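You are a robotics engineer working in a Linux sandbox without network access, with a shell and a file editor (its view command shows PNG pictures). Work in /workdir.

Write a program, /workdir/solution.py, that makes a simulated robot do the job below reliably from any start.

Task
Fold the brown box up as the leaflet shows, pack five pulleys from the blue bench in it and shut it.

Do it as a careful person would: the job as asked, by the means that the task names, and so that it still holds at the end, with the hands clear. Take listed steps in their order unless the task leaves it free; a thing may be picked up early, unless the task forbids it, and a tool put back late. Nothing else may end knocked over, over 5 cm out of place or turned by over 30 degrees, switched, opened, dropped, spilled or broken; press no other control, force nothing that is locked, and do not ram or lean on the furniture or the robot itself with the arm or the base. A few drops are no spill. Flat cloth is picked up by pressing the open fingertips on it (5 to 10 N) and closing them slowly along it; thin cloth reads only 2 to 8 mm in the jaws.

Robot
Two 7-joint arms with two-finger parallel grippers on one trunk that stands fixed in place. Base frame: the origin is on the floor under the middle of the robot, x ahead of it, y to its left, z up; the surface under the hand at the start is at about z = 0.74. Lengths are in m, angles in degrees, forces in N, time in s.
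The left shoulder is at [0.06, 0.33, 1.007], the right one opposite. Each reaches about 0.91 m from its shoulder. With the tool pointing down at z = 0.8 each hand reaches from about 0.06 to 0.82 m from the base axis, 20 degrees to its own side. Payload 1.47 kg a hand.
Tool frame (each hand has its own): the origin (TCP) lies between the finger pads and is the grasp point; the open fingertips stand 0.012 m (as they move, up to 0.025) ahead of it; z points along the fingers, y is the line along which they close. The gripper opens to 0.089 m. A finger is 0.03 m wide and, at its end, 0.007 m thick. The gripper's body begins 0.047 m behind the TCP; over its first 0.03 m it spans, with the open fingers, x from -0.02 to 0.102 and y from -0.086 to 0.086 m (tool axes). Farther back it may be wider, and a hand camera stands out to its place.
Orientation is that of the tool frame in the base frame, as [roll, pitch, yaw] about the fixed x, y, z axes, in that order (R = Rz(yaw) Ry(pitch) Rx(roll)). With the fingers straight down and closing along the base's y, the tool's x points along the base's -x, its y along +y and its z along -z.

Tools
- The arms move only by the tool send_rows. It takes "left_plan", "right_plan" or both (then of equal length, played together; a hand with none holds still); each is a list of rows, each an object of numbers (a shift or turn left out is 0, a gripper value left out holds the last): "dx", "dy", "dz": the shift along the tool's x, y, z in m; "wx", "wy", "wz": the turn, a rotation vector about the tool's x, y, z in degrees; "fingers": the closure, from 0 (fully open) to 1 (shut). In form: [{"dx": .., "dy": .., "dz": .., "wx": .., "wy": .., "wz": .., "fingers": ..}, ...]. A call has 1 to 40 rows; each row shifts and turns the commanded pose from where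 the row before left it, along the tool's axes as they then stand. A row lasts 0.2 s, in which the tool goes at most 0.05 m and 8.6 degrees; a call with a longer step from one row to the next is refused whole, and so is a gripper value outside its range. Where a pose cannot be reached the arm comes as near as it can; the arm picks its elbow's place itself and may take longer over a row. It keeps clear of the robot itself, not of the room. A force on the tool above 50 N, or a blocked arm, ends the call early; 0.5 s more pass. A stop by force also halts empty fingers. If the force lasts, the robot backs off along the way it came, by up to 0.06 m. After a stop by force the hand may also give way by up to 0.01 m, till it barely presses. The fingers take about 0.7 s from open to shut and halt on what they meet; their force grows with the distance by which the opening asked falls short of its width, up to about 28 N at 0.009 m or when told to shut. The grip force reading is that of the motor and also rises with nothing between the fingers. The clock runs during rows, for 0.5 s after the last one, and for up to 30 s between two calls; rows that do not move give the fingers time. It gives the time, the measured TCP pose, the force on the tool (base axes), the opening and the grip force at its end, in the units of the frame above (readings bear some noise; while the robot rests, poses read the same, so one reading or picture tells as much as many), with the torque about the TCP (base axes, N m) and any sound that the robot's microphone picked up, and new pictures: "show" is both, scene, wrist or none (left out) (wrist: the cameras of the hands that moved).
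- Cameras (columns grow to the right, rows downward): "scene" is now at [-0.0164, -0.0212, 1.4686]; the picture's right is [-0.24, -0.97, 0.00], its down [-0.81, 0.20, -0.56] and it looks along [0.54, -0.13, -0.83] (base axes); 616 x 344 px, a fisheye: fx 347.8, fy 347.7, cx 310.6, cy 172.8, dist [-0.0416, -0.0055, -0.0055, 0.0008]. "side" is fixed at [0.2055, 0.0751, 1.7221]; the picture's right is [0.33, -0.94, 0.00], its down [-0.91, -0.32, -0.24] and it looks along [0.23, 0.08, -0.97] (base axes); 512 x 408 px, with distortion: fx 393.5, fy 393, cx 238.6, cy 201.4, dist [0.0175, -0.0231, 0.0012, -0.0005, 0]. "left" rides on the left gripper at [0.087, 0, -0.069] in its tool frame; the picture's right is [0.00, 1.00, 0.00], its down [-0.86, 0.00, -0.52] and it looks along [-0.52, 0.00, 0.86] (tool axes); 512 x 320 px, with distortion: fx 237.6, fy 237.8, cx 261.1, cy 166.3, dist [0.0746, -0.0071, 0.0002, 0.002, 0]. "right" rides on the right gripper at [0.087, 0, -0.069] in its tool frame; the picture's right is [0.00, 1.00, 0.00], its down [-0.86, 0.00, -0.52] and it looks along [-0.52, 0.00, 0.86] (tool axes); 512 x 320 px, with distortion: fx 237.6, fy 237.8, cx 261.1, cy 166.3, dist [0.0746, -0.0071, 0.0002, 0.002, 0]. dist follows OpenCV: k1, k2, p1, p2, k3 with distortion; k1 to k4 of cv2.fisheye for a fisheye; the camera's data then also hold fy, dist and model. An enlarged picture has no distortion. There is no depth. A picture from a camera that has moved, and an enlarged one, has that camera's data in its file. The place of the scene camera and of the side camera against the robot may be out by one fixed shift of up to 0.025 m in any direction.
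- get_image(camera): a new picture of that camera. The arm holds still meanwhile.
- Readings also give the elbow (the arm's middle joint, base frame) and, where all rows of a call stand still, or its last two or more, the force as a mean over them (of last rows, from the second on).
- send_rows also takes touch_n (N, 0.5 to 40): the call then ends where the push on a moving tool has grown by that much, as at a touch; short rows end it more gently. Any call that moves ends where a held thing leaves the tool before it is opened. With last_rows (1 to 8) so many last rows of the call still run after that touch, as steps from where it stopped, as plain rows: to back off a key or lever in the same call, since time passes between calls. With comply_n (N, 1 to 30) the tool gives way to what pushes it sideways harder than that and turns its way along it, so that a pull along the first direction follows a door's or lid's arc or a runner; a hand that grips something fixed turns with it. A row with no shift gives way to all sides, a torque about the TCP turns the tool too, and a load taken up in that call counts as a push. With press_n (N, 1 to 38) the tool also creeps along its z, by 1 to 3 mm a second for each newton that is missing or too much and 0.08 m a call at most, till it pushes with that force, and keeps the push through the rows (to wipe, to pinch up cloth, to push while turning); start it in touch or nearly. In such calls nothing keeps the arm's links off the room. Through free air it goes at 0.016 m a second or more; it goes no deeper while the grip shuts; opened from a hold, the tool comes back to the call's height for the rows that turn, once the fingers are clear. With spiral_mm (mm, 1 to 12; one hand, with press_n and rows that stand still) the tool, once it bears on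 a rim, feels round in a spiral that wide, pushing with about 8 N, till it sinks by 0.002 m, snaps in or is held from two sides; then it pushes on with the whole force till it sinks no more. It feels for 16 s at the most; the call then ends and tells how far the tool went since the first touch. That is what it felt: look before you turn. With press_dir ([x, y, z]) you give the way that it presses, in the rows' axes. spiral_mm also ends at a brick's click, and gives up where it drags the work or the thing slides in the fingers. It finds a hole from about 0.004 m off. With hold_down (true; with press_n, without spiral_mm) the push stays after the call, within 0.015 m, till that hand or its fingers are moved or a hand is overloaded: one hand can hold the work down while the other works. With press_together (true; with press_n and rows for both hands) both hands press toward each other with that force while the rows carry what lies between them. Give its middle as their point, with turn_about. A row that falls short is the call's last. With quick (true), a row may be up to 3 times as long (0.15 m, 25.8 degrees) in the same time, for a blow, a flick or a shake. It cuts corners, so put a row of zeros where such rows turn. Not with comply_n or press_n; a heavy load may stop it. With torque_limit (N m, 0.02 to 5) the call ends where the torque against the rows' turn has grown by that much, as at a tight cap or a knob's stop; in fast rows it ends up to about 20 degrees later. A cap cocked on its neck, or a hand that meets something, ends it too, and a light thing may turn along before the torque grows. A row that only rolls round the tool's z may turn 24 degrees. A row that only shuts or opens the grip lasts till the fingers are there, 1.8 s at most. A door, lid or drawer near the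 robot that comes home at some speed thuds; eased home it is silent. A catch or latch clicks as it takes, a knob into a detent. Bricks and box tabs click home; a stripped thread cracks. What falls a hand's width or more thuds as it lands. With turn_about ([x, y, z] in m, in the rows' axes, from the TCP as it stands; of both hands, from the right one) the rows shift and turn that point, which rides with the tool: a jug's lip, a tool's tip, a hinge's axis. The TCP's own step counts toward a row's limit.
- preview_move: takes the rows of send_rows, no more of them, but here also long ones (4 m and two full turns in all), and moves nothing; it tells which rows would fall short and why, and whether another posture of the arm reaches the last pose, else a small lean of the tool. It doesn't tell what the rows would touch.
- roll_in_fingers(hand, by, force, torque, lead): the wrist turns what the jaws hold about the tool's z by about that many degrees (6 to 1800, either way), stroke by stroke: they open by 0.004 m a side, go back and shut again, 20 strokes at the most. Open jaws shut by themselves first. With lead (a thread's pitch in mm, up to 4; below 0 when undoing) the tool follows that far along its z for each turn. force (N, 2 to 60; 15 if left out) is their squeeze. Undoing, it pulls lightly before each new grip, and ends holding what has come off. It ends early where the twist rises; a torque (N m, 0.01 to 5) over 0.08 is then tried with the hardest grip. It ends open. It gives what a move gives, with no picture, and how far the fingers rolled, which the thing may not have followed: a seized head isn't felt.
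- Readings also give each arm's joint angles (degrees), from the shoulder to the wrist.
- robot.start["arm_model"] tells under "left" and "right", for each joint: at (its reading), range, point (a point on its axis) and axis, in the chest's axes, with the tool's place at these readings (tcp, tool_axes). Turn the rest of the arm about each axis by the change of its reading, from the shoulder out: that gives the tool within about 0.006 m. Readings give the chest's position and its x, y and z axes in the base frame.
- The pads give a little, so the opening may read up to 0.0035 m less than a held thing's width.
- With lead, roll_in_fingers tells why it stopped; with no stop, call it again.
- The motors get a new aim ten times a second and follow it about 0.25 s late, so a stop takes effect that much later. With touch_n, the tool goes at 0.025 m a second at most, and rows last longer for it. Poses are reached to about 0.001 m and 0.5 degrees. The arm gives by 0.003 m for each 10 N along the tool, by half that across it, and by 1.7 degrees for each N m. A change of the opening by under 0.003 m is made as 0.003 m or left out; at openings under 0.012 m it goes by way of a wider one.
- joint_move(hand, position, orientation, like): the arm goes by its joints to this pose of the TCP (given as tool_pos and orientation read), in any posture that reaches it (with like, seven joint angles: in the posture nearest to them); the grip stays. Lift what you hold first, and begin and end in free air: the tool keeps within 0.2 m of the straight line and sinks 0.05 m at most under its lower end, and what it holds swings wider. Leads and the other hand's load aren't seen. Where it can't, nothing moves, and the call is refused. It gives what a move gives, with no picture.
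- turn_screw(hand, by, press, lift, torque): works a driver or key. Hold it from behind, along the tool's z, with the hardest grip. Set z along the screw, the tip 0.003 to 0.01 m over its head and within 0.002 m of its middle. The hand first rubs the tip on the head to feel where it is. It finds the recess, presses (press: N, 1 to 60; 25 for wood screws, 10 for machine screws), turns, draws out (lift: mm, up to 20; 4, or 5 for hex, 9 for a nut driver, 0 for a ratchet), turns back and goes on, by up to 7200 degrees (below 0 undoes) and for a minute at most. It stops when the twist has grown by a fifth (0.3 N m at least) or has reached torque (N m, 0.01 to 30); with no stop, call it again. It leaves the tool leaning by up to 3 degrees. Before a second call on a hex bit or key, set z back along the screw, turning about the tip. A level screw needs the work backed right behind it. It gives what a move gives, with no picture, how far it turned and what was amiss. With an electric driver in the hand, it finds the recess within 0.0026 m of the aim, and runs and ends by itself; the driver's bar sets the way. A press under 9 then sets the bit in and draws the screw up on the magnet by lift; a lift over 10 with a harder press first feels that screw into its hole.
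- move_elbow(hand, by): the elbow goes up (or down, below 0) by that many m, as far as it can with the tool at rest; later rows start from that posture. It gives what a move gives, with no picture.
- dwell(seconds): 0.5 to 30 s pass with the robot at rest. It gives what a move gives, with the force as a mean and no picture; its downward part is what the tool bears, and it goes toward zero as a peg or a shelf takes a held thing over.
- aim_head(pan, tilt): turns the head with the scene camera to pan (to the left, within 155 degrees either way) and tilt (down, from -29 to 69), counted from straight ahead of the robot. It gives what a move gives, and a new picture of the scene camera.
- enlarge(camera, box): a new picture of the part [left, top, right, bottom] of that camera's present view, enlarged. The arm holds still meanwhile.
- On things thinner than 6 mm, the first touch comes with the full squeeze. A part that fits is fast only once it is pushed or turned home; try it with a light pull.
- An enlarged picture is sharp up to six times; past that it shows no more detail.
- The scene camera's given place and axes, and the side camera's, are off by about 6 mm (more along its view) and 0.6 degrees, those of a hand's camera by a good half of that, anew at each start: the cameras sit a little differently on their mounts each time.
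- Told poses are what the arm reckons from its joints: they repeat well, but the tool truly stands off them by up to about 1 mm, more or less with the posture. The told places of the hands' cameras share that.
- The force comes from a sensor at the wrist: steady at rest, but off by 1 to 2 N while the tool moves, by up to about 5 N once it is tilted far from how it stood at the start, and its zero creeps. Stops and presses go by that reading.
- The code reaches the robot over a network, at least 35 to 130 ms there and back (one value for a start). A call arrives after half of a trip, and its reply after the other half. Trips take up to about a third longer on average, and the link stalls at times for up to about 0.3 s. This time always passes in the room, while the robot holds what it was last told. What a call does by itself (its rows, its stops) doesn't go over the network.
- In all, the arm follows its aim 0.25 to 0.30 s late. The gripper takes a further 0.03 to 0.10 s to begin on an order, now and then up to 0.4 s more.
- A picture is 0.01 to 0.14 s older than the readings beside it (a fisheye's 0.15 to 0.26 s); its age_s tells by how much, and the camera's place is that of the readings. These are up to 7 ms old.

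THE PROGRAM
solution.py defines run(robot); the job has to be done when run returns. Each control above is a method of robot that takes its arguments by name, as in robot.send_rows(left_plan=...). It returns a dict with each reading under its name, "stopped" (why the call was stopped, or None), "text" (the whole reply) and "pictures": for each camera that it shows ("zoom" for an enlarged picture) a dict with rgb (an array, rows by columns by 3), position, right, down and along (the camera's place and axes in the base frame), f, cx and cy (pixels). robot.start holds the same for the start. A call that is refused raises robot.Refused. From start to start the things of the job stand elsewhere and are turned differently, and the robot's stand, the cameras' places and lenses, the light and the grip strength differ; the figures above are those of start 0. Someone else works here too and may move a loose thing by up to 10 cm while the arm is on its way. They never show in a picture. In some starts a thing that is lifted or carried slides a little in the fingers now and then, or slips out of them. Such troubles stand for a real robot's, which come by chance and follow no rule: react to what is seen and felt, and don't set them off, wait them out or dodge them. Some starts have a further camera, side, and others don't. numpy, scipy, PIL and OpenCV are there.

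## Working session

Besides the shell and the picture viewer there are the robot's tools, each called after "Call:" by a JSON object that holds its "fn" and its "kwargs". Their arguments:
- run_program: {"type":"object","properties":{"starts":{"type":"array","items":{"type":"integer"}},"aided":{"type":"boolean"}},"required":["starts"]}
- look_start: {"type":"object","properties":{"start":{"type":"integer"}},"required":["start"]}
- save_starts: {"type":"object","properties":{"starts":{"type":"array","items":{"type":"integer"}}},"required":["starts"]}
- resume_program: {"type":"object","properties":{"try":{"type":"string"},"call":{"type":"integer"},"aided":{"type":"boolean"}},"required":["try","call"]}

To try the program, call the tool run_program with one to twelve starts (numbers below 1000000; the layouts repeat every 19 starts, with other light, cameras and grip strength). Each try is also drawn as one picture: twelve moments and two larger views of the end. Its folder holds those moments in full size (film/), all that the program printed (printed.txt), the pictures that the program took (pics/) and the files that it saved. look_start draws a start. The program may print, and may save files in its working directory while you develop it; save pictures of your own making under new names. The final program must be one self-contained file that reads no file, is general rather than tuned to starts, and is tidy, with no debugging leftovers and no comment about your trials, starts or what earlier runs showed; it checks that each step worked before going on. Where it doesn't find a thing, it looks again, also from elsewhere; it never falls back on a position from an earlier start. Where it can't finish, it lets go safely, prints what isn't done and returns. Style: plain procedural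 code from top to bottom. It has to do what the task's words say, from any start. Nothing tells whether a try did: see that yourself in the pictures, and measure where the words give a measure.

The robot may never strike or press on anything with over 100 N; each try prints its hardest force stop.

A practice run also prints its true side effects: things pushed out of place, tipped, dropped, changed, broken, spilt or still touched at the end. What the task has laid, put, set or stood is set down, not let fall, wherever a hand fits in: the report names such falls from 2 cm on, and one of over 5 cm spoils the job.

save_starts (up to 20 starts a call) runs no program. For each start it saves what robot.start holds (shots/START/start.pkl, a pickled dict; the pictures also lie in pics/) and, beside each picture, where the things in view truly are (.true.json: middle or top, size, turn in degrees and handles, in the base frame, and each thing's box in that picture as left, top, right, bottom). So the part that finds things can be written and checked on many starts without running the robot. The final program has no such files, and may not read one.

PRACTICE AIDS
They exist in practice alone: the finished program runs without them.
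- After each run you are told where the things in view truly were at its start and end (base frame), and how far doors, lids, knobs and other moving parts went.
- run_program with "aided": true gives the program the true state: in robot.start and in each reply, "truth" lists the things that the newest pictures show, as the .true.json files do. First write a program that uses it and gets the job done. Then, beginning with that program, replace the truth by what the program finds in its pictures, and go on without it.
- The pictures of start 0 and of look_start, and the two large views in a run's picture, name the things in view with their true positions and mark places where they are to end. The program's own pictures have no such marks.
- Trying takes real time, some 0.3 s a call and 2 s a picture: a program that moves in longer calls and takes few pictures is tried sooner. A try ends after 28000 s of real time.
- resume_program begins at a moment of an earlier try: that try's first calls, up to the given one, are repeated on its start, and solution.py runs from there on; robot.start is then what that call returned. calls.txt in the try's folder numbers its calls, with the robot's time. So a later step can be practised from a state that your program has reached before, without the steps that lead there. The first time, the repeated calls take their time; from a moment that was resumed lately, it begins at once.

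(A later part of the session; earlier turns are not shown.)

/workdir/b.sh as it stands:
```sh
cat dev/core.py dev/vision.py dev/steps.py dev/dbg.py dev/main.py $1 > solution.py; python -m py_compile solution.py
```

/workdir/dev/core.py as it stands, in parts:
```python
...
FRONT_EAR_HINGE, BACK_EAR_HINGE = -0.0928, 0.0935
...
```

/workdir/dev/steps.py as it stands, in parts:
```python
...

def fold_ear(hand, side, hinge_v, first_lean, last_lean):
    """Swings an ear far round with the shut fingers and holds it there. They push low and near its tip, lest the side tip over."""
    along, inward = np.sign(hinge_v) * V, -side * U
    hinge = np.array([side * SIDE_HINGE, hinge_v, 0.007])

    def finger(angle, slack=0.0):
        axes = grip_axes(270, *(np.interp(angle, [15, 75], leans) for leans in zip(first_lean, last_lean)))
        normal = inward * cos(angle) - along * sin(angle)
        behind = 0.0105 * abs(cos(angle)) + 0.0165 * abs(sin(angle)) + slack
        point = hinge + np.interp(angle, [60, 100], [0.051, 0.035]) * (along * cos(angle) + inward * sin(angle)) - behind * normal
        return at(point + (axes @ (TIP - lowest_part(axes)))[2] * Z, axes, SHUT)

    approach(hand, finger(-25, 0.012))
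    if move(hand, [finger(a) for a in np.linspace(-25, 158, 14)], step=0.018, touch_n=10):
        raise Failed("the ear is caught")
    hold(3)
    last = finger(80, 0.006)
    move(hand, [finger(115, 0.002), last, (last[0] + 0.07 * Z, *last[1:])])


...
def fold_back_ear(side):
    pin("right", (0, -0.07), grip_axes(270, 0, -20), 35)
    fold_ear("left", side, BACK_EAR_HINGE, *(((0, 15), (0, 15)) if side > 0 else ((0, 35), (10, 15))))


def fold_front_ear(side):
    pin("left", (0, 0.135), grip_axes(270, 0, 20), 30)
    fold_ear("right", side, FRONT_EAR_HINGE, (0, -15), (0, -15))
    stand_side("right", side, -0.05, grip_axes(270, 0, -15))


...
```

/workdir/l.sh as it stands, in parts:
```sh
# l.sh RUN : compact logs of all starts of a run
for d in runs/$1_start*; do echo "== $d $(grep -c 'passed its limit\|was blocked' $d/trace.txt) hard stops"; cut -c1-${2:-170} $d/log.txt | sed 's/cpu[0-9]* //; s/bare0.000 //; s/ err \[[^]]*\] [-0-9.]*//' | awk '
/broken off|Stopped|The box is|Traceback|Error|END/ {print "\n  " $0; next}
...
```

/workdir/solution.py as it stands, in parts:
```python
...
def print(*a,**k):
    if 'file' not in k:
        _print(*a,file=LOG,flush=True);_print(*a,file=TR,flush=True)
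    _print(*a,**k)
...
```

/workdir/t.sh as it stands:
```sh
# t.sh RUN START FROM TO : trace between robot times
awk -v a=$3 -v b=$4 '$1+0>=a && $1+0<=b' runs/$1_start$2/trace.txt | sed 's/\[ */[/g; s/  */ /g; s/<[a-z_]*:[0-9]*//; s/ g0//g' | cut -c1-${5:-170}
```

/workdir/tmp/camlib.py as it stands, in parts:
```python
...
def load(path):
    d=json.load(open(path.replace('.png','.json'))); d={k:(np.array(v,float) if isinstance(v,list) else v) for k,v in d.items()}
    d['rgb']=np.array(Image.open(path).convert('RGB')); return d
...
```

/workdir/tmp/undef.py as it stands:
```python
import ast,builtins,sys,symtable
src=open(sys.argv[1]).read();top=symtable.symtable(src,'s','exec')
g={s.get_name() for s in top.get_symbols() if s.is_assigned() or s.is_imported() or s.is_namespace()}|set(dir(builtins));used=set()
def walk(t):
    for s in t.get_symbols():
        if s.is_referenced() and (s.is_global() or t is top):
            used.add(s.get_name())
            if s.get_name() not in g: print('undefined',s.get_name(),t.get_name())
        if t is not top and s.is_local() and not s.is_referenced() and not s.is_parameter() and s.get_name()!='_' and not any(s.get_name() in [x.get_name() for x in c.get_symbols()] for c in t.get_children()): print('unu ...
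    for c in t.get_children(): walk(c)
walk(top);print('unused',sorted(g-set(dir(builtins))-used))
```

```bash
cd /workdir && cat dev/dbg.py && cat runs/071_start91/log.txt | tail -30
```

```text
# ---- development only
import pickle, time, sys, os
np.set_printoptions(precision=4,suppress=True,linewidth=200)
S.truth={};S.fresh=set();S.pul=[];S.calls=0
TR=open('trace.txt','w');LOG=open('log.txt','w')
_print=print
def print(*a,**k):
    if 'file' not in k:
        _print(*a,file=LOG,flush=True);_print(*a,file=TR,flush=True)
    _print(*a,**k)
NAMES={'left side':'near side','right side':'far side','left front ear':'near front ear','right front ear':'far front ear','left back ear':'near back ear','right back ear':'far back ear','left lid wing':'near wing','right lid wing':'far wing','lid flap':'flap'}
def short(k): return ''.join(w[0] for w in k.split())+{'lid':'id','flap':'l','far wing':'g','near wing':'g'}.get(k,'')
def take(r):
    for t in r.get('truth',[]) or []:
        k=t['name'].replace('brown box ','');k=NAMES.get(k,k)
        if k=='pulley': S.pul.append(np.array(t['centre']))
        else: S.truth[k]=t;S.fresh.add(k)
def caller():
    f=sys._getframe(2);out=[]
    while f and len(out)<2:
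        n=f.f_code.co_name
        if n not in('move','move_hands','note','_mh','approach','feel_to','<listcomp>','wrapped'): out.append(f'{n}:{f.f_lineno}')
        f=f.f_back
    return '<'.join(out)
_note=note
def note(r):
    take(r);r=_note(r)
    heard=[l for l in r.get('text','').split('\n') if 'heard' in l]
    print(S.now['time_s'],caller(),*[f"{h[0]} {np.round(where(h)*1000,1)} F{np.round(force(h),1)} g{S.now[h+'_finger_gap']*1000:.0f}" for h in HANDS],*heard,r.get('stopped') or '',file=TR,flush=True)
    return r
def snapshot(camera):
    r=S.robot.get_image(camera=camera);take(r)
    return view_of(camera,r['pictures'][camera])
def report(tag):
    s=f"{tag} t{S.now['time_s']:.0f} box {box_place()[:2]*1000//1} {S.yaw:.1f}"
    if 'brown box' in S.fresh:
        b=S.truth['brown box'];s+=f" err {np.round((S.origin[:2]-b['centre'][:2])*1000,1)} {S.yaw-b['yaw']:.1f}"
    for k in PANELS:
        t=S.truth[k]['now'] if k in S.fresh and 'now' in S.truth[k] else None
        e=S.folds.get(k,0)
        if k in S.show or (t is not None and abs(t-e)>6): s+=f" {short(k)}={e:.0f}"+(f"/{t:.0f}" if t is not None else '')
    print(s,file=TR,flush=True);print(s,file=LOG,flush=True)
_locate=locate
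def locate(expected):
    S.fresh=set();S.pul=[];c=time.process_time();v=_locate(expected);S.show=list(expected)
    f=sys._getframe(1);report((f.f_locals['step'].__name__+str(f.f_locals['arguments'] or '') if 'step' in f.f_locals else f.f_code.co_name)+f' cpu{time.process_time()-c:.0f} bare{bare_share(v[0]):.3f}')
    pickle.dump((box_place(),S.folds,S.mounts,S.bench_warmth,S.edge,S.goal),open(f"state_{S.now['time_s']:.0f}.pkl",'wb'))
    return v
_cal=calibrate_cameras
def calibrate_cameras():
    _cal();report(f'calibrated {S.edge:.3f}');print({k:np.round(v*[1000,1000,1000,1,1,1],1).tolist() for k,v in S.mounts.items()},file=TR)
_fb=find_blank
def find_blank():
    S.show=[];v=_fb();report('found');return v
_bs=bare_share
def bare_share(v):
    b=_bs(v)
    if sys._getframe(1).f_code.co_name=='check_box_in_place': print('bare',round(b,4),file=TR)
    return b
_fp=find_pulleys
def find_pulleys(views):
    P=_fp(views)
    print('pulleys',len(P),[np.round(p,3).tolist() for p in P],[np.round(1000*min((p-t[:2] for t in S.pul),key=np.linalg.norm)).tolist() for p in P if S.pul],file=TR);return P
def resume(robot,state):
    if 'arm_model' not in robot.start: robot.start['arm_model']=pickle.load(open('/workdir/shots/0/start.pkl','rb'))['arm_model']
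    begin(robot);S.show=[]
    place,S.folds,S.mounts,S.bench_warmth,S.edge,S.goal=pickle.load(open(state,'rb'));set_box(*place)
def probe(tag,cams='scene,left'):
    S.fresh=set()
    for c in cams.split(','): snapshot(c)
    b=S.truth.get('brown box',{})
    print(tag,' '.join(f"{short(k)}={S.truth[k]['now']:.1f}" for k in PANELS if k in S.fresh and 'now' in S.truth[k] and abs(S.truth[k]['now'])>0.9),b.get('centre'),b.get('yaw'),file=TR,flush=True)
found t15 box [496. 231.] 8.7
make_ready cpu0 bare0.000 t69 box [496. 231.] 8.7
make_ready cpu0 bare0.000 t95 box [449. 185.] 0.9
calibrate_cameras cpu0 bare0.000 t104 box [449. 185.] 0.9
calibrated 0.321 t104 box [453. 184.] 1.0
score_far_side cpu1 bare0.000 t139 box [454. 184.] 1.4 fs=15
fold_side(-1,) cpu2 bare0.000 t177 box [456. 185.] 1.5 ns=86 nfe=-18 nbe=-19 fs=15
fold_side(1,) cpu1 bare0.000 t217 box [456. 186.] 1.6 ns=85 fs=85 ffe=-11 fbe=-11
fold_back_ear(1,) cpu1 bare0.000 t254 box [458. 188.] 1.6 ns=85 fs=80 fbe=90
fold_back_ear(-1,) cpu1 bare0.000 t291 box [459. 189.] 1.6 ns=82 nbe=95 fs=80
fold_front_ear(1,) cpu2 bare0.000 t334 box [449. 190.] -2.9 ns=82 fs=81 ffe=82
fold_front_ear(-1,) cpu1 bare0.000 t380 box [452. 191.] -2.1 ns=86 nfe=91 fs=81
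score_front_wall cpu1 bare0.000 t420 box [453. 195.] -2.3 fw=19 ns=91 fs=84
roll_front_wall cpu3 bare0.000 t483 box [454. 196.] -1.3 fw=90 wt=80 iw=99
seat_tabs cpu1 bare0.000 t501 box [455. 197.] -1.4 fw=90
make_ready cpu0 bare0.000 t526 box [450. 121.] -0.2
score_back_wall cpu1 bare0.000 t567 box [452. 122.] -0.4 bw=18
raise_lid cpu2 bare0.000 t657 box [454. 123.] -0.6 bw=10 fl=37 nwg=51 fwg=53
crease_wing(1,) cpu1 bare0.000 t698 box [454. 124.] -0.5 bw=12 fwg=97
crease_wing(-1,) cpu1 bare0.000 t737 box [455. 124.] -0.5 bw=11 nwg=99
crease_flap cpu1 bare0.000 t774 box [456. 125.] -0.5 bw=12 fl=61 nwg=100 fwg=96
pack_pulleys cpu0 bare0.000 t874 box [456. 125.] -0.5
shut_lid cpu3 bare0.000 t939 box [456. 122.] -0.5 bw=88 lid=90 fl=86
The box is folded, packed and shut.
DONE
```

```bash
cd /workdir && sh t.sh 071 91 291 336 200; grep pulleys runs/071_start91/trace.txt | tail -3; for s in 72 73 74 75 76 77 79 80 81 82 83; do echo "065/$s: $(grep -h 'fold_back_ear(-1\|front_ear' runs/065_start$s/log.txt | sed 's/.*box//' | tr '\n' '|')"; done;  for s in 84 85 86 87 88 89 90 91 92 93 94 97; do echo "071/$s: $(grep -h 'fold_back_ear(-1\|front_ear' runs/071_start$s/log.txt | sed 's/.*box//' | tr '\n' '|')"; done
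```

```text
291.2 watch:557 l [93.9 216.2 256. ] F[-0.6 -0.2 -0.1] r [80.5 -206.8 242.5] F[0.3 -0.9 0.1] 
295.9 pin:591 l [-0.1 122.4 80.8] F[-0.2 0.2 0.1] r [79.2 -208.2 242.2] F[0.3 -0.9 0.1] 
299.6 pin:594 l [-0.6 122.7 10. ] F[-0.3 -0.1 0.5] r [79.3 -208.1 242.2] F[0.3 -0.8 0.1] 
301.4 press:232 l [1. 123.2 7.9] F[-9.2 -0.9 29.1] r [78.8 -208.5 242.7] F[0.3 -0.8 0. ] 
302.3 pin:597 l [0.8 123.2 8. ] F[-1.4 -1. 24.6] r [79. -208.5 242.5] F[0.2 -0.9 0.1] 
303.3 press:232 l [0.8 123.1 7.9] F[-4.2 -1.1 32.3] r [78.9 -208.6 242.6] F[0.2 -0.9 0.1] 
306.4 fold_ear:864 l [0.8 123.1 7.9] F[-3.1 -1.2 30.1] r [139.2 -127.3 80.7] F[0.4 -0.8 0.8] 
309.9 fold_ear:864 l [0.8 123.2 7.9] F[-3.4 -1.1 30. ] r [137.8 -126.6 10.3] F[0.1 -0.3 0.6] 
317.0 fold_ear:865 l [1. 125.2 7.9] F[-2.5 2.8 28.8] r [61.5 -66.1 10.2] F[-1.8 -1.6 0.8] 
320.6 hold:227 l [1. 125.2 7.9] F[-2.6 2.6 28.8] r [61.6 -66.1 10.3] F[-2.1 -0.5 0.5] 
322.3 fold_ear:869 l [1. 125.2 7.9] F[-2.4 2.8 29. ] r [51.9 -124.2 80.6] F[0.1 -0.2 0.2] 
323.6 stand_side:877 l [1. 125.2 7.9] F[-2.3 2.4 28.6] r [129.7 -48.7 85.9] F[-0.3 0.1 0.4] 
326.2 stand_side:877 l [1. 125.2 7.9] F[-2.4 2.7 28.5] r [132.3 -51.5 36.2] F[0.3 -0.5 0.5] 
327.5 stand_side:878 l [1.1 125.2 7.9] F[-2.3 2.8 28.4] r [99.5 -51.2 36.1] F[0.9 -0.4 0.7] 
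328.8 stand_side:879 l [1.1 125.2 7.9] F[-2.5 2.6 28.7] r [111.6 -50.9 86.2] F[0.4 -0.6 0.4] 
330.3 unpin:241 l [1.1 124.8 8.3] F[-1.6 2.5 9. ] r [112.7 -51.1 85.8] F[0.2 -0.5 0.6] 
334.1 watch:557 l [89.6 218.1 249. ] F[0.2 0.3 0. ] r [81.1 -203.2 256.2] F[0.6 -0.6 -0.3] 
pack_pulleys cpu0 bare0.000 t874 box [456. 125.] -0.5
pulleys 5 [[0.408, 0.088], [0.502, 0.173], [0.503, 0.087], [0.407, 0.172], [0.456, 0.129]] []
pulleys 5 [[0.408, 0.088], [0.502, 0.173], [0.503, 0.087], [0.407, 0.172], [0.456, 0.129]] []
065/72:  [454. 189.] 1.4 ns=83 nbe=91 fs=81| [451. 189.] 0.4 ns=84 fs=82 ffe=84| [453. 189.] 0.9 ns=86 nfe=89 fs=83|
065/73:  [357. 188.] 1.0 ns=85 nbe=90 fs=82| [357. 188.] 0.8 ns=86 fs=82 ffe=86| [359. 188.] 1.7 ns=89 nfe=86 fs=83|
065/74:  [501. 187.] -0.1 ns=85 nbe=90 fs=80| [500. 186.] -1.2 ns=85 fs=85 ffe=85| [501. 186.] -1.0 ns=86 nfe=85 fs=85|
065/75:  [503. 186.] 0.4 ns=83 nbe=91 fs=81| [502. 186.] -0.4 ns=84 fs=85 ffe=85| [505. 186.] 0.2 ns=86 nfe=87 fs=85|
065/76:  [400. 183.] 0.2 ns=84 nbe=89 fs=82| [398. 182.] -0.5 ns=84 fs=82 ffe=87| [400. 183.] 0.1 ns=87 nfe=88 fs=83|
065/77:  [403. 184.] -0.0 ns=85 nbe=89 fs=81| [401. 185.] -0.6 ns=86 fs=82 ffe=85| [403. 184.] 0.1 ns=89 nfe=83 fs=83|
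065/79:  [453. 185.] 0.1 ns=84 nbe=91 fs=81| [451. 185.] -0.9 ns=85 fs=82 ffe=85| [453. 185.] -0.4 ns=87 nfe=86 fs=83|
065/80:  [351. 185.] -0.9 ns=84 nbe=92 fs=81| [350. 185.] -1.2 ns=86 fs=83 ffe=86| [352. 186.] -0.5 ns=87 nfe=88 fs=83|
065/81:  [450. 183.] 0.3 ns=82 nbe=91 fs=81| [448. 183.] -0.5 ns=83 fs=82 ffe=86| [449. 183.] -0.3 ns=86 nfe=89 fs=83|
065/82:  [452. 185.] -0.1 ns=84 nbe=91 fs=80| [451. 185.] -0.9 ns=85 fs=82 ffe=85| [452. 186.] -0.5 ns=88 nfe=88 fs=83|
065/83:  [450. 185.] 0.1 ns=86 nbe=90 fs=81| [449. 184.] -0.5 ns=84 fs=82 ffe=85| [451. 184.] -0.0 ns=90 nfe=86 fs=83|
071/84:  [455. 185.] 0.4 ns=82 nbe=87 fs=81| [451. 186.] -1.8 ns=84 fs=82 ffe=85| [453. 186.] -1.2 ns=88 nfe=85 fs=83|
071/85:  [452. 184.] 0.1 ns=83 nbe=89 fs=80| [443. 186.] -3.8 ns=83 fs=84 ffe=88| [446. 187.] -3.1 ns=86 nfe=87 fs=85|
071/86:  [454. 184.] 0.1 ns=83 nbe=92 fs=81| [452. 184.] -0.7 ns=85 fs=82 ffe=85| [458. 185.] 0.9 ns=88 nfe=86 fs=83|
071/87:  [454. 184.] 1.1 ns=82 nbe=92 fs=81| [447. 185.] -2.1 ns=82 fs=82 ffe=85| [448. 185.] -1.6 ns=85 nfe=89 fs=83|
071/88:  [354. 184.] -0.3 ns=86 nbe=88 fs=81| [347. 185.] -3.2 ns=87 fs=83 ffe=83| [353. 185.] -1.0 ns=89 nfe=91 fs=83|
071/89:  [502. 185.] -0.1 ns=84 nbe=89 fs=80| [493. 187.] -3.9 ns=84 fs=85 ffe=84| [499. 187.] -2.3 ns=87 nfe=91 fs=85|
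071/90:  [453. 184.] 1.0 ns=81 nbe=93 fs=80| [445. 186.] -2.4 ns=81 fs=83 ffe=83| [447. 186.] -1.9 ns=85 nfe=93 fs=83|
071/91:  [459. 189.] 1.6 ns=82 nbe=95 fs=80| [449. 190.] -2.9 ns=82 fs=81 ffe=82| [452. 191.] -2.1 ns=86 nfe=91 fs=81|
071/92:  [352. 184.] 2.8 ns=84 nbe=89 fs=81| [342. 183.] -1.3 ns=83 fs=81 ffe=83| [344. 183.] -0.8 ns=88 nfe=89 fs=83|
071/93:  [504. 186.] 0.3 ns=83 nbe=90 fs=79| [503. 187.] -0.5 ns=84 fs=85 ffe=88| [506. 187.] -0.0 ns=87 nfe=84 fs=85|
071/94:  [504. 185.] 0.9 ns=84 nbe=89 fs=81| [501. 185.] -0.6 ns=84 fs=86 ffe=85| [506. 186.] 1.0 ns=87 nfe=89 fs=86|
071/97:  [351. 181.] 2.5 ns=85 nbe=85 fs=81| [343. 181.] -1.0 ns=83 fs=80 ffe=86| [345. 182.] -0.3 ns=87 nfe=85 fs=82|
```

```bash
cd /workdir && mkdir -p old/dev_ctx9 && cp dev/*.py old/dev_ctx9/ && python - <<'E'
import re
p='dev/steps.py';s=open(p).read()
s=s.replace('''def fold_ear(hand, side, hinge_v, first_lean, last_lean):
    """Swings an ear far round with the shut fingers and holds it there. They push low and near its tip, lest the side tip over."""''','''def fold_ear(hand, side, hinge_v, lever, first_lean, last_lean):
    """Swings an ear far round with the shut fingers and holds it there. They push low, lest the side tip over."""''')
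s=s.replace("np.interp(angle, [60, 100], [0.051, 0.035])","np.interp(angle, [60, 100], [lever, 0.035])")
s=s.replace('fold_ear("left", side, BACK_EAR_HINGE, *(','fold_ear("left", side, BACK_EAR_HINGE, 0.051, *(')
s=s.replace('fold_ear("right", side, FRONT_EAR_HINGE, (0, -15), (0, -15))','fold_ear("right", side, FRONT_EAR_HINGE, 0.035, (0, -15), (0, -15))')
open(p,'w').write(s)
E
diff old/dev_ctx9/steps.py dev/steps.py
cat dev/core.py dev/vision.py dev/steps.py dev/main.py > solution.py && python tmp/undef.py solution.py | tail -1; wc solution.py; grep -n "open(\|pickle\|truth\|/workdir" solution.py
python - <<'E'
import json,glob,collections
for d in sorted(glob.glob('/workdir/shots/*'),key=lambda d:int(d.split('/')[-1])):
    best=0;names=set()
    for f in glob.glob(d+'/**/*.true.json',recursive=True):
        t=json.load(open(f));t=t if isinstance(t,list) else t.get('things',t)
        best=max(best,sum(x['name']=='pulley' for x in t));names|={x['name'] for x in t if not x['name'].startswith('brown box')}
    print(d.split('/')[-1],best,sorted(names))
E
```

```text
268,269c268,269
< def fold_ear(hand, side, hinge_v, first_lean, last_lean):
<     """Swings an ear far round with the shut fingers and holds it there. They push low and near its tip, lest the side tip over."""
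---
> def fold_ear(hand, side, hinge_v, lever, first_lean, last_lean):
>     """Swings an ear far round with the shut fingers and holds it there. They push low, lest the side tip over."""
277c277
<         point = hinge + np.interp(angle, [60, 100], [0.051, 0.035]) * (along * cos(angle) + inward * sin(angle)) - behind * normal
---
>         point = hinge + np.interp(angle, [60, 100], [lever, 0.035]) * (along * cos(angle) + inward * sin(angle)) - behind * normal
300c300
<     fold_ear("left", side, BACK_EAR_HINGE, *(((0, 15), (0, 15)) if side > 0 else ((0, 35), (10, 15))))
---
>     fold_ear("left", side, BACK_EAR_HINGE, 0.051, *(((0, 15), (0, 15)) if side > 0 else ((0, 35), (10, 15))))
305c305
<     fold_ear("right", side, FRONT_EAR_HINGE, (0, -15), (0, -15))
---
>     fold_ear("right", side, FRONT_EAR_HINGE, 0.035, (0, -15), (0, -15))
unused ['run']
 1190  6571 54033 solution.py
0 5 ['pulley']
1 5 ['pulley']
2 5 ['pulley']
3 5 ['pulley']
4 5 ['pulley']
5 5 ['pulley']
6 5 ['pulley']
7 5 ['pulley']
8 5 ['pulley']
9 5 ['pulley']
10 5 ['pulley']
11 5 ['pulley']
12 5 ['pulley']
13 5 ['pulley']
14 5 ['pulley']
15 5 ['pulley']
16 5 ['pulley']
17 5 ['pulley']
18 5 ['pulley']
```

Call:
{"fn": "run_program", "kwargs": {"starts": [98,99,100,101,102,103,104,105,106,107,108,109], "aided": false}}

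```text
start 98: the program ran to its end; ended at 946 s after 489 calls; force stops 0; side effects: none; picture: runs/072_start98/film.png
truly, at the start (base frame, m): brown box middle [0.555, 0.212, 0.741], turned -15.0 degrees; pulley middle [0.607, -0.08, 0.749], turned 10.0 degrees; brown box inside top [0.556, 0.213, 0.743], turned -15.0 degrees; pulley middle [0.509, -0.114, 0.749], turned -42.0 degrees; pulley middle [0.416, -0.206, 0.749], turned -55.0 degrees; pulley middle [0.53, -0.204, 0.749], turned 10.0 degrees; pulley middle [0.381, -0.046, 0.749], turned -108.0 degrees; brown box left front ear middle [0.412, 0.123, 0.741], turned to -0.0 degrees (shut 90.0, open 0.0); brown box front wall middle [0.524, 0.095, 0.741], turned to -0.0 degrees (shut 90.0, open 0.0); brown box wall top middle [0.517, 0.069, 0.741], turned to -0.0 degrees (shut 90.0, open 0.0); brown box inner wall middle [0.51, 0.043, 0.741], turned to 0.0 degrees (shut 90.0, open 0.0); brown box left side middle [0.444, 0.242, 0.741], turned to 0.0 degrees (shut 90.0, open 0.0); brown box right front ear middle [0.635, 0.064, 0.741], turned to -0.0 degrees (shut 90.0, open 0.0); brown box right side middle [0.667, 0.182, 0.741], turned to 0.0 degrees (shut 90.0, open 0.0); brown box left back ear middle [0.475, 0.358, 0.741], turned to 0.0 degrees (shut 90.0, open 0.0); brown box back wall middle [0.586, 0.328, 0.741], turned to -0.0 degrees (shut 90.0, open 0.0)
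truly, at the end (base frame, m): brown box middle [0.448, 0.124, 0.741], turned 0.0 degrees; pulley middle [0.447, 0.129, 0.752], turned -106.0 degrees; brown box inside top [0.448, 0.125, 0.743], turned 0.0 degrees; pulley middle [0.401, 0.171, 0.752], turned 11.0 degrees; pulley middle [0.496, 0.171, 0.752], turned -22.0 degrees; pulley middle [0.496, 0.087, 0.752], turned 12.0 degrees; pulley middle [0.399, 0.087, 0.752], turned -53.0 degrees; brown box wall top middle [0.449, 0.03, 0.789], turned to 92.7 degrees (shut 90.0, open 0.0); brown box right front ear middle [0.511, 0.031, 0.766], turned to 89.6 degrees (shut 90.0, open 0.0); brown box right back ear middle [0.512, 0.218, 0.766], turned to 89.4 degrees (shut 90.0, open 0.0); brown box front wall middle [0.449, 0.027, 0.766], turned to 89.4 degrees (shut 90.0, open 0.0); brown box inner wall middle [0.449, 0.034, 0.766], turned to 86.5 degrees (shut 90.0, open 0.0); brown box lid flap middle [0.449, 0.038, 0.767], turned to 86.3 degrees (shut 90.0, open 0.0); brown box back wall middle [0.447, 0.221, 0.766], turned to 87.4 degrees (shut 90.0, open 0.0); brown box left front ear middle [0.387, 0.03, 0.765], turned to 89.6 degrees (shut 90.0, open 0.0); brown box lid middle [0.448, 0.131, 0.788], turned to 93.4 degrees (shut 90.0, open 0.0)
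truly, parts that move: brown box left front ear turns from 90 (shut) to 0 (open) degrees: -0 at the start, -41.9 to 157.1 on the way, 89.6 at the end; brown box front wall turns from 90 (shut) to 0 (open) degrees: -0 at the start, -0.1 to 90.6 on the way, 89.4 at the end; brown box wall top turns from 90 (shut) to 0 (open) degrees: -0 at the start, -0 to 97.2 on the way, 92.7 at the end; brown box inner wall turns from 90 (shut) to 0 (open) degrees: 0 at the start, 0 to 109.8 on the way, 86.5 at the end; brown box left side turns from 90 (shut) to 0 (open) degrees: 0 at the start, 0 to 150.1 on the way, 90.2 at the end; brown box right front ear turns from 90 (shut) to 0 (open) degrees: -0 at the start, -27.9 to 152 on the way, 89.6 at the end; brown box right side turns from 90 (shut) to 0 (open) degrees: 0 at the start, -0.1 to 146.3 on the way, 89.5 at the end; brown box left back ear turns from 90 (shut) to 0 (open) degrees: 0 at the start, -41.8 to 152.7 on the way, 89.4 at the end
The box is folded, packed and shut.

start 99: the program ran to its end; ended at 946 s after 511 calls; force stops 0; side effects: none; picture: runs/072_start99/film.png
truly, at the start (base frame, m): brown box middle [0.424, 0.21, 0.741], turned -1.0 degrees; pulley middle [0.277, -0.018, 0.749], turned -105.0 degrees; brown box inside top [0.424, 0.211, 0.743], turned -1.0 degrees; pulley middle [0.285, -0.103, 0.749], turned -59.0 degrees; pulley middle [0.547, -0.024, 0.749], turned 3.0 degrees; pulley middle [0.4, -0.025, 0.749], turned -40.0 degrees; pulley middle [0.471, -0.128, 0.749], turned 12.0 degrees; brown box inner wall middle [0.421, 0.035, 0.741], turned to 0.0 degrees (shut 90.0, open 0.0); brown box left side middle [0.308, 0.211, 0.741], turned to 0.0 degrees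 (shut 90.0, open 0.0); brown box back wall middle [0.426, 0.33, 0.741], turned to -0.0 degrees (shut 90.0, open 0.0); brown box wall top middle [0.422, 0.061, 0.741], turned to -0.0 degrees (shut 90.0, open 0.0); brown box front wall middle [0.422, 0.089, 0.741], turned to -0.0 degrees (shut 90.0, open 0.0); brown box right side middle [0.54, 0.208, 0.741], turned to 0.0 degrees (shut 90.0, open 0.0); brown box left back ear middle [0.31, 0.332, 0.741], turned to 0.0 degrees (shut 90.0, open 0.0); brown box left front ear middle [0.307, 0.089, 0.741], turned to -0.0 degrees (shut 90.0, open 0.0); brown box right front ear middle [0.538, 0.085, 0.741], turned to -0.0 degrees (shut 90.0, open 0.0)
truly, at the end (base frame, m): brown box middle [0.346, 0.121, 0.741], turned 1.0 degrees; pulley middle [0.298, 0.168, 0.752], turned -24.0 degrees; brown box inside top [0.346, 0.123, 0.743], turned 1.0 degrees; pulley middle [0.344, 0.125, 0.752], turned 4.0 degrees; pulley middle [0.297, 0.084, 0.752], turned -78.0 degrees; pulley middle [0.393, 0.168, 0.752], turned -59.0 degrees; pulley middle [0.394, 0.086, 0.752], turned 13.0 degrees; brown box wall top middle [0.347, 0.027, 0.789], turned to 94.0 degrees (shut 90.0, open 0.0); brown box right front ear middle [0.409, 0.028, 0.766], turned to 89.6 degrees (shut 90.0, open 0.0); brown box right back ear middle [0.41, 0.215, 0.766], turned to 89.4 degrees (shut 90.0, open 0.0); brown box front wall middle [0.347, 0.024, 0.766], turned to 89.4 degrees (shut 90.0, open 0.0); brown box lid flap middle [0.347, 0.036, 0.768], turned to 86.6 degrees (shut 90.0, open 0.0); brown box inner wall middle [0.347, 0.031, 0.765], turned to 85.1 degrees (shut 90.0, open 0.0); brown box back wall middle [0.345, 0.219, 0.766], turned to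 87.4 degrees (shut 90.0, open 0.0); brown box left front ear middle [0.284, 0.027, 0.765], turned to 89.6 degrees (shut 90.0, open 0.0); brown box left back ear middle [0.28, 0.214, 0.765], turned to 89.4 degrees (shut 90.0, open 0.0)
truly, parts that move: brown box inner wall turns from 90 (shut) to 0 (open) degrees: 0 at the start, 0 to 107.6 on the way, 85.1 at the end; brown box left side turns from 90 (shut) to 0 (open) degrees: 0 at the start, 0 to 149.6 on the way, 90.1 at the end; brown box back wall turns from 90 (shut) to 0 (open) degrees: -0 at the start, -0 to 90.5 on the way, 87.4 at the end; brown box wall top turns from 90 (shut) to 0 (open) degrees: -0 at the start, -0 to 97.3 on the way, 94 at the end; brown box front wall turns from 90 (shut) to 0 (open) degrees: -0 at the start, -0.1 to 90.6 on the way, 89.4 at the end; brown box right side turns from 90 (shut) to 0 (open) degrees: 0 at the start, -0.1 to 146.1 on the way, 89.7 at the end; brown box left back ear turns from 90 (shut) to 0 (open) degrees: 0 at the start, -39.7 to 150.7 on the way, 89.4 at the end; brown box left front ear turns from 90 (shut) to 0 (open) degrees: -0 at the start, -39.7 to 156.5 on the way, 89.6 at the end
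score_front_wall was broken off: stopped in row 6 (left hand): the held thing left the tool; the commanded pose is now the measured one
The box is folded, packed and shut.

start 100: the program ran to its end; ended at 936 s after 497 calls; force stops 0; side effects: none; picture: runs/072_start100/film.png
truly, at the start (base frame, m): brown box middle [0.516, 0.236, 0.741], turned 8.0 degrees; pulley middle [0.511, -0.056, 0.749], turned -33.0 degrees; brown box inside top [0.516, 0.238, 0.743], turned 8.0 degrees; pulley middle [0.63, -0.045, 0.749], turned -23.0 degrees; pulley middle [0.403, -0.162, 0.749], turned -40.0 degrees; pulley middle [0.595, -0.16, 0.749], turned -51.0 degrees; pulley middle [0.412, -0.067, 0.749], turned -58.0 degrees; brown box left side middle [0.402, 0.22, 0.741], turned to 0.0 degrees (shut 90.0, open 0.0); brown box left front ear middle [0.419, 0.099, 0.741], turned to -0.0 degrees (shut 90.0, open 0.0); brown box front wall middle [0.533, 0.117, 0.741], turned to -0.0 degrees (shut 90.0, open 0.0); brown box wall top middle [0.537, 0.09, 0.741], turned to -0.0 degrees (shut 90.0, open 0.0); brown box inner wall middle [0.541, 0.063, 0.741], turned to 0.0 degrees (shut 90.0, open 0.0); brown box left back ear middle [0.385, 0.339, 0.741], turned to 0.0 degrees (shut 90.0, open 0.0); brown box back wall middle [0.499, 0.356, 0.741], turned to -0.0 degrees (shut 90.0, open 0.0); brown box right side middle [0.631, 0.253, 0.741], turned to 0.0 degrees (shut 90.0, open 0.0); brown box right front ear middle [0.648, 0.132, 0.741], turned to -0.0 degrees (shut 90.0, open 0.0)
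truly, at the end (base frame, m): brown box middle [0.451, 0.122, 0.741], turned 0.0 degrees; pulley middle [0.452, 0.126, 0.752], turned -83.0 degrees; brown box inside top [0.451, 0.124, 0.743], turned 0.0 degrees; pulley middle [0.498, 0.083, 0.752], turned 27.0 degrees; pulley middle [0.403, 0.085, 0.752], turned -58.0 degrees; pulley middle [0.5, 0.167, 0.752], turned -46.0 degrees; pulley middle [0.401, 0.169, 0.752], turned -60.0 degrees; brown box wall top middle [0.451, 0.029, 0.789], turned to 90.9 degrees (shut 90.0, open 0.0); brown box right front ear middle [0.514, 0.028, 0.766], turned to 89.6 degrees (shut 90.0, open 0.0); brown box front wall middle [0.451, 0.025, 0.766], turned to 89.4 degrees (shut 90.0, open 0.0); brown box lid flap middle [0.451, 0.037, 0.768], turned to 86.6 degrees (shut 90.0, open 0.0); brown box inner wall middle [0.451, 0.032, 0.766], turned to 88.3 degrees (shut 90.0, open 0.0); brown box back wall middle [0.452, 0.22, 0.766], turned to 87.4 degrees (shut 90.0, open 0.0); brown box left front ear middle [0.389, 0.029, 0.765], turned to 89.6 degrees (shut 90.0, open 0.0); brown box lid middle [0.452, 0.129, 0.789], turned to 93.0 degrees (shut 90.0, open 0.0); brown box left back ear middle [0.388, 0.216, 0.765], turned to 89.4 degrees (shut 90.0, open 0.0)
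truly, parts that move: brown box left side turns from 90 (shut) to 0 (open) degrees: 0 at the start, 0 to 149 on the way, 90.3 at the end; brown box left front ear turns from 90 (shut) to 0 (open) degrees: -0 at the start, -37.4 to 152.6 on the way, 89.6 at the end; brown box front wall turns from 90 (shut) to 0 (open) degrees: -0 at the start, -0.1 to 90.6 on the way, 89.4 at the end; brown box wall top turns from 90 (shut) to 0 (open) degrees: -0 at the start, -0 to 97.2 on the way, 90.9 at the end; brown box inner wall turns from 90 (shut) to 0 (open) degrees: 0 at the start, 0 to 107.6 on the way, 88.3 at the end; brown box left back ear turns from 90 (shut) to 0 (open) degrees: 0 at the start, -37.4 to 152.1 on the way, 89.4 at the end; brown box back wall turns from 90 (shut) to 0 (open) degrees: -0 at the start, -0 to 90.5 on the way, 87.4 at the end; brown box right side turns from 90 (shut) to 0 (open) degrees: 0 at the start, 0 to 146.1 on the way, 89.3 at the end
The box is folded, packed and shut.

start 101: the program ran to its end; ended at 923 s after 489 calls; force stops 0; side effects: none; picture: runs/072_start101/film.png
truly, at the start (base frame, m): brown box middle [0.523, 0.243, 0.741], turned -6.0 degrees; pulley middle [0.506, -0.141, 0.749], turned 15.0 degrees; brown box inside top [0.524, 0.245, 0.743], turned -6.0 degrees; pulley middle [0.394, 0.012, 0.749], turned -108.0 degrees; pulley middle [0.591, -0.093, 0.749], turned -7.0 degrees; pulley middle [0.493, -0.021, 0.749], turned -35.0 degrees; pulley middle [0.415, -0.138, 0.749], turned -33.0 degrees; brown box left side middle [0.409, 0.256, 0.741], turned to 0.0 degrees (shut 90.0, open 0.0); brown box left front ear middle [0.395, 0.134, 0.741], turned to -0.0 degrees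 (shut 90.0, open 0.0); brown box front wall middle [0.51, 0.123, 0.741], turned to -0.0 degrees (shut 90.0, open 0.0); brown box wall top middle [0.507, 0.096, 0.741], turned to -0.0 degrees (shut 90.0, open 0.0); brown box left back ear middle [0.422, 0.375, 0.741], turned to 0.0 degrees (shut 90.0, open 0.0); brown box inner wall middle [0.504, 0.069, 0.741], turned to 0.0 degrees (shut 90.0, open 0.0); brown box back wall middle [0.537, 0.363, 0.741], turned to -0.0 degrees (shut 90.0, open 0.0); brown box right side middle [0.638, 0.23, 0.741], turned to 0.0 degrees (shut 90.0, open 0.0); brown box right front ear middle [0.625, 0.108, 0.741], turned to -0.0 degrees (shut 90.0, open 0.0)
truly, at the end (base frame, m): brown box middle [0.453, 0.123, 0.741], turned 0.0 degrees; pulley middle [0.405, 0.085, 0.752], turned -105.0 degrees; brown box inside top [0.453, 0.125, 0.743], turned 0.0 degrees; pulley middle [0.502, 0.085, 0.752], turned -76.0 degrees; pulley middle [0.453, 0.126, 0.752], turned -47.0 degrees; pulley middle [0.502, 0.17, 0.752], turned -38.0 degrees; pulley middle [0.405, 0.168, 0.752], turned 15.0 degrees; brown box wall top middle [0.453, 0.029, 0.789], turned to 91.0 degrees (shut 90.0, open 0.0); brown box right front ear middle [0.516, 0.03, 0.766], turned to 89.6 degrees (shut 90.0, open 0.0); brown box front wall middle [0.453, 0.026, 0.766], turned to 89.4 degrees (shut 90.0, open 0.0); brown box right back ear middle [0.518, 0.217, 0.766], turned to 89.4 degrees (shut 90.0, open 0.0); brown box lid flap middle [0.453, 0.038, 0.769], turned to 86.8 degrees (shut 90.0, open 0.0); brown box inner wall middle [0.453, 0.033, 0.766], turned to 88.1 degrees (shut 90.0, open 0.0); brown box back wall middle [0.453, 0.221, 0.766], turned to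 87.4 degrees (shut 90.0, open 0.0); brown box left front ear middle [0.391, 0.03, 0.765], turned to 89.6 degrees (shut 90.0, open 0.0); brown box lid middle [0.453, 0.13, 0.789], turned to 92.8 degrees (shut 90.0, open 0.0)
truly, parts that move: brown box left side turns from 90 (shut) to 0 (open) degrees: 0 at the start, 0 to 147.1 on the way, 90.4 at the end; brown box left front ear turns from 90 (shut) to 0 (open) degrees: -0 at the start, -29.1 to 153.9 on the way, 89.6 at the end; brown box front wall turns from 90 (shut) to 0 (open) degrees: -0 at the start, -0.1 to 90.6 on the way, 89.4 at the end; brown box wall top turns from 90 (shut) to 0 (open) degrees: -0 at the start, -0 to 97.2 on the way, 91 at the end; brown box left back ear turns from 90 (shut) to 0 (open) degrees: 0 at the start, -29.1 to 152.8 on the way, 89.4 at the end; brown box inner wall turns from 90 (shut) to 0 (open) degrees: 0 at the start, 0 to 108.4 on the way, 88.1 at the end; brown box back wall turns from 90 (shut) to 0 (open) degrees: -0 at the start, -0 to 90.5 on the way, 87.4 at the end; brown box right side turns from 90 (shut) to 0 (open) degrees: 0 at the start, -0.1 to 144.7 on the way, 89.3 at the end
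The box is folded, packed and shut.

start 102: the program ran to its end; ended at 910 s after 465 calls; force stops 0; side effects: none; picture: runs/072_start102/film.png
truly, at the start (base frame, m): brown box middle [0.536, 0.129, 0.741], turned -3.0 degrees; pulley middle [0.466, -0.128, 0.749], turned -33.0 degrees; brown box inside top [0.536, 0.13, 0.743], turned -3.0 degrees; pulley middle [0.502, -0.221, 0.749], turned -20.0 degrees; pulley middle [0.376, -0.091, 0.749], turned -56.0 degrees; pulley middle [0.423, -0.255, 0.749], turned -89.0 degrees; pulley middle [0.599, -0.136, 0.749], turned 13.0 degrees; brown box left side middle [0.421, 0.134, 0.741], turned to 0.0 degrees (shut 90.0, open 0.0); brown box left front ear middle [0.415, 0.012, 0.741], turned to -0.0 degrees (shut 90.0, open 0.0); brown box left back ear middle [0.427, 0.255, 0.741], turned to 0.0 degrees (shut 90.0, open 0.0); brown box front wall middle [0.53, 0.008, 0.741], turned to -0.0 degrees (shut 90.0, open 0.0); brown box wall top middle [0.529, -0.019, 0.741], turned to -0.0 degrees (shut 90.0, open 0.0); brown box inner wall middle [0.527, -0.046, 0.741], turned to 0.0 degrees (shut 90.0, open 0.0); brown box back wall middle [0.543, 0.249, 0.741], turned to -0.0 degrees (shut 90.0, open 0.0); brown box right side middle [0.652, 0.123, 0.741], turned to 0.0 degrees (shut 90.0, open 0.0); brown box right front ear middle [0.645, 0.0, 0.741], turned to -0.0 degrees (shut 90.0, open 0.0)
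truly, at the end (base frame, m): brown box middle [0.449, 0.122, 0.741], turned 1.0 degrees; pulley middle [0.449, 0.124, 0.752], turned -55.0 degrees; brown box inside top [0.449, 0.123, 0.743], turned 1.0 degrees; pulley middle [0.497, 0.167, 0.752], turned -33.0 degrees; pulley middle [0.4, 0.167, 0.752], turned 15.0 degrees; pulley middle [0.498, 0.084, 0.752], turned -19.0 degrees; pulley middle [0.401, 0.083, 0.752], turned -89.0 degrees; brown box wall top middle [0.451, 0.028, 0.79], turned to 90.3 degrees (shut 90.0, open 0.0); brown box front wall middle [0.451, 0.025, 0.766], turned to 89.4 degrees (shut 90.0, open 0.0); brown box lid flap middle [0.451, 0.036, 0.768], turned to 86.5 degrees (shut 90.0, open 0.0); brown box inner wall middle [0.451, 0.032, 0.766], turned to 88.9 degrees (shut 90.0, open 0.0); brown box back wall middle [0.448, 0.219, 0.766], turned to 87.4 degrees (shut 90.0, open 0.0); brown box left front ear middle [0.388, 0.027, 0.765], turned to 89.6 degrees (shut 90.0, open 0.0); brown box lid middle [0.449, 0.129, 0.788], turned to 93.2 degrees (shut 90.0, open 0.0); brown box left back ear middle [0.384, 0.214, 0.765], turned to 89.4 degrees (shut 90.0, open 0.0); brown box right lid wing middle [0.536, 0.127, 0.77], turned to 91.8 degrees (shut 90.0, open 0.0)
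truly, parts that move: brown box left side turns from 90 (shut) to 0 (open) degrees: 0 at the start, 0 to 147.7 on the way, 90.1 at the end; brown box left front ear turns from 90 (shut) to 0 (open) degrees: -0 at the start, -31.9 to 153.1 on the way, 89.6 at the end; brown box left back ear turns from 90 (shut) to 0 (open) degrees: 0 at the start, -31.9 to 153.1 on the way, 89.4 at the end; brown box front wall turns from 90 (shut) to 0 (open) degrees: -0 at the start, -0.1 to 90.6 on the way, 89.4 at the end; brown box wall top turns from 90 (shut) to 0 (open) degrees: -0 at the start, -0 to 97.2 on the way, 90.3 at the end; brown box inner wall turns from 90 (shut) to 0 (open) degrees: 0 at the start, 0 to 109.6 on the way, 88.9 at the end; brown box back wall turns from 90 (shut) to 0 (open) degrees: -0 at the start, -0 to 90.5 on the way, 87.4 at the end; brown box right side turns from 90 (shut) to 0 (open) degrees: 0 at the start, -0.1 to 144.9 on the way, 89.2 at the end
The box is folded, packed and shut.

start 103: the program ran to its end; ended at 966 s after 509 calls; force stops 0; side effects: none; picture: runs/072_start103/film.png
truly, at the start (base frame, m): brown box middle [0.541, 0.276, 0.741], turned 6.0 degrees; pulley middle [0.419, -0.089, 0.749], turned -61.0 degrees; brown box inside top [0.541, 0.278, 0.743], turned 6.0 degrees; pulley middle [0.543, -0.073, 0.749], turned -8.0 degrees; pulley middle [0.633, 0.021, 0.749], turned 14.0 degrees; pulley middle [0.5, 0.025, 0.749], turned -40.0 degrees; pulley middle [0.365, 0.04, 0.749], turned -85.0 degrees; brown box left side middle [0.426, 0.264, 0.741], turned to 0.0 degrees (shut 90.0, open 0.0); brown box left front ear middle [0.439, 0.142, 0.741], turned to -0.0 degrees (shut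 90.0, open 0.0); brown box left back ear middle [0.414, 0.383, 0.741], turned to 0.0 degrees (shut 90.0, open 0.0); brown box front wall middle [0.553, 0.156, 0.741], turned to -0.0 degrees (shut 90.0, open 0.0); brown box back wall middle [0.528, 0.396, 0.741], turned to -0.0 degrees (shut 90.0, open 0.0); brown box wall top middle [0.556, 0.129, 0.741], turned to -0.0 degrees (shut 90.0, open 0.0); brown box inner wall middle [0.559, 0.102, 0.741], turned to 0.0 degrees (shut 90.0, open 0.0); brown box right side middle [0.656, 0.288, 0.741], turned to 0.0 degrees (shut 90.0, open 0.0); brown box right front ear middle [0.669, 0.166, 0.741], turned to -0.0 degrees (shut 90.0, open 0.0)
truly, at the end (base frame, m): brown box middle [0.451, 0.121, 0.741], turned 0.0 degrees; pulley middle [0.499, 0.084, 0.752], turned -84.0 degrees; brown box inside top [0.451, 0.123, 0.743], turned 0.0 degrees; pulley middle [0.403, 0.167, 0.752], turned -20.0 degrees; pulley middle [0.5, 0.167, 0.752], turned -6.0 degrees; pulley middle [0.405, 0.084, 0.752], turned -9.0 degrees; pulley middle [0.452, 0.125, 0.752], turned -61.0 degrees; brown box wall top middle [0.451, 0.028, 0.789], turned to 93.3 degrees (shut 90.0, open 0.0); brown box right front ear middle [0.514, 0.028, 0.766], turned to 89.6 degrees (shut 90.0, open 0.0); brown box front wall middle [0.451, 0.024, 0.766], turned to 89.4 degrees (shut 90.0, open 0.0); brown box right back ear middle [0.516, 0.215, 0.766], turned to 89.4 degrees (shut 90.0, open 0.0); brown box lid flap middle [0.451, 0.036, 0.767], turned to 86.3 degrees (shut 90.0, open 0.0); brown box inner wall middle [0.451, 0.031, 0.765], turned to 85.9 degrees (shut 90.0, open 0.0); brown box back wall middle [0.452, 0.219, 0.766], turned to 87.4 degrees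 (shut 90.0, open 0.0); brown box left front ear middle [0.389, 0.028, 0.765], turned to 89.6 degrees (shut 90.0, open 0.0); brown box lid middle [0.451, 0.128, 0.788], turned to 93.3 degrees (shut 90.0, open 0.0)
truly, parts that move: brown box left side turns from 90 (shut) to 0 (open) degrees: 0 at the start, 0 to 148.3 on the way, 90.3 at the end; brown box left front ear turns from 90 (shut) to 0 (open) degrees: -0 at the start, -34.2 to 155.3 on the way, 89.6 at the end; brown box left back ear turns from 90 (shut) to 0 (open) degrees: 0 at the start, -34.2 to 152.2 on the way, 89.4 at the end; brown box front wall turns from 90 (shut) to 0 (open) degrees: -0 at the start, -0.1 to 90.6 on the way, 89.4 at the end; brown box back wall turns from 90 (shut) to 0 (open) degrees: -0 at the start, -0 to 90.5 on the way, 87.4 at the end; brown box wall top turns from 90 (shut) to 0 (open) degrees: -0 at the start, -0 to 97.2 on the way, 93.3 at the end; brown box inner wall turns from 90 (shut) to 0 (open) degrees: 0 at the start, -0.1 to 107.8 on the way, 85.9 at the end; brown box right side turns from 90 (shut) to 0 (open) degrees: 0 at the start, -0.1 to 144.9 on the way, 89.6 at the end
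The box is folded, packed and shut.

start 104: the program ran to its end; ended at 957 s after 498 calls; force stops 0; side effects: none; picture: runs/072_start104/film.png
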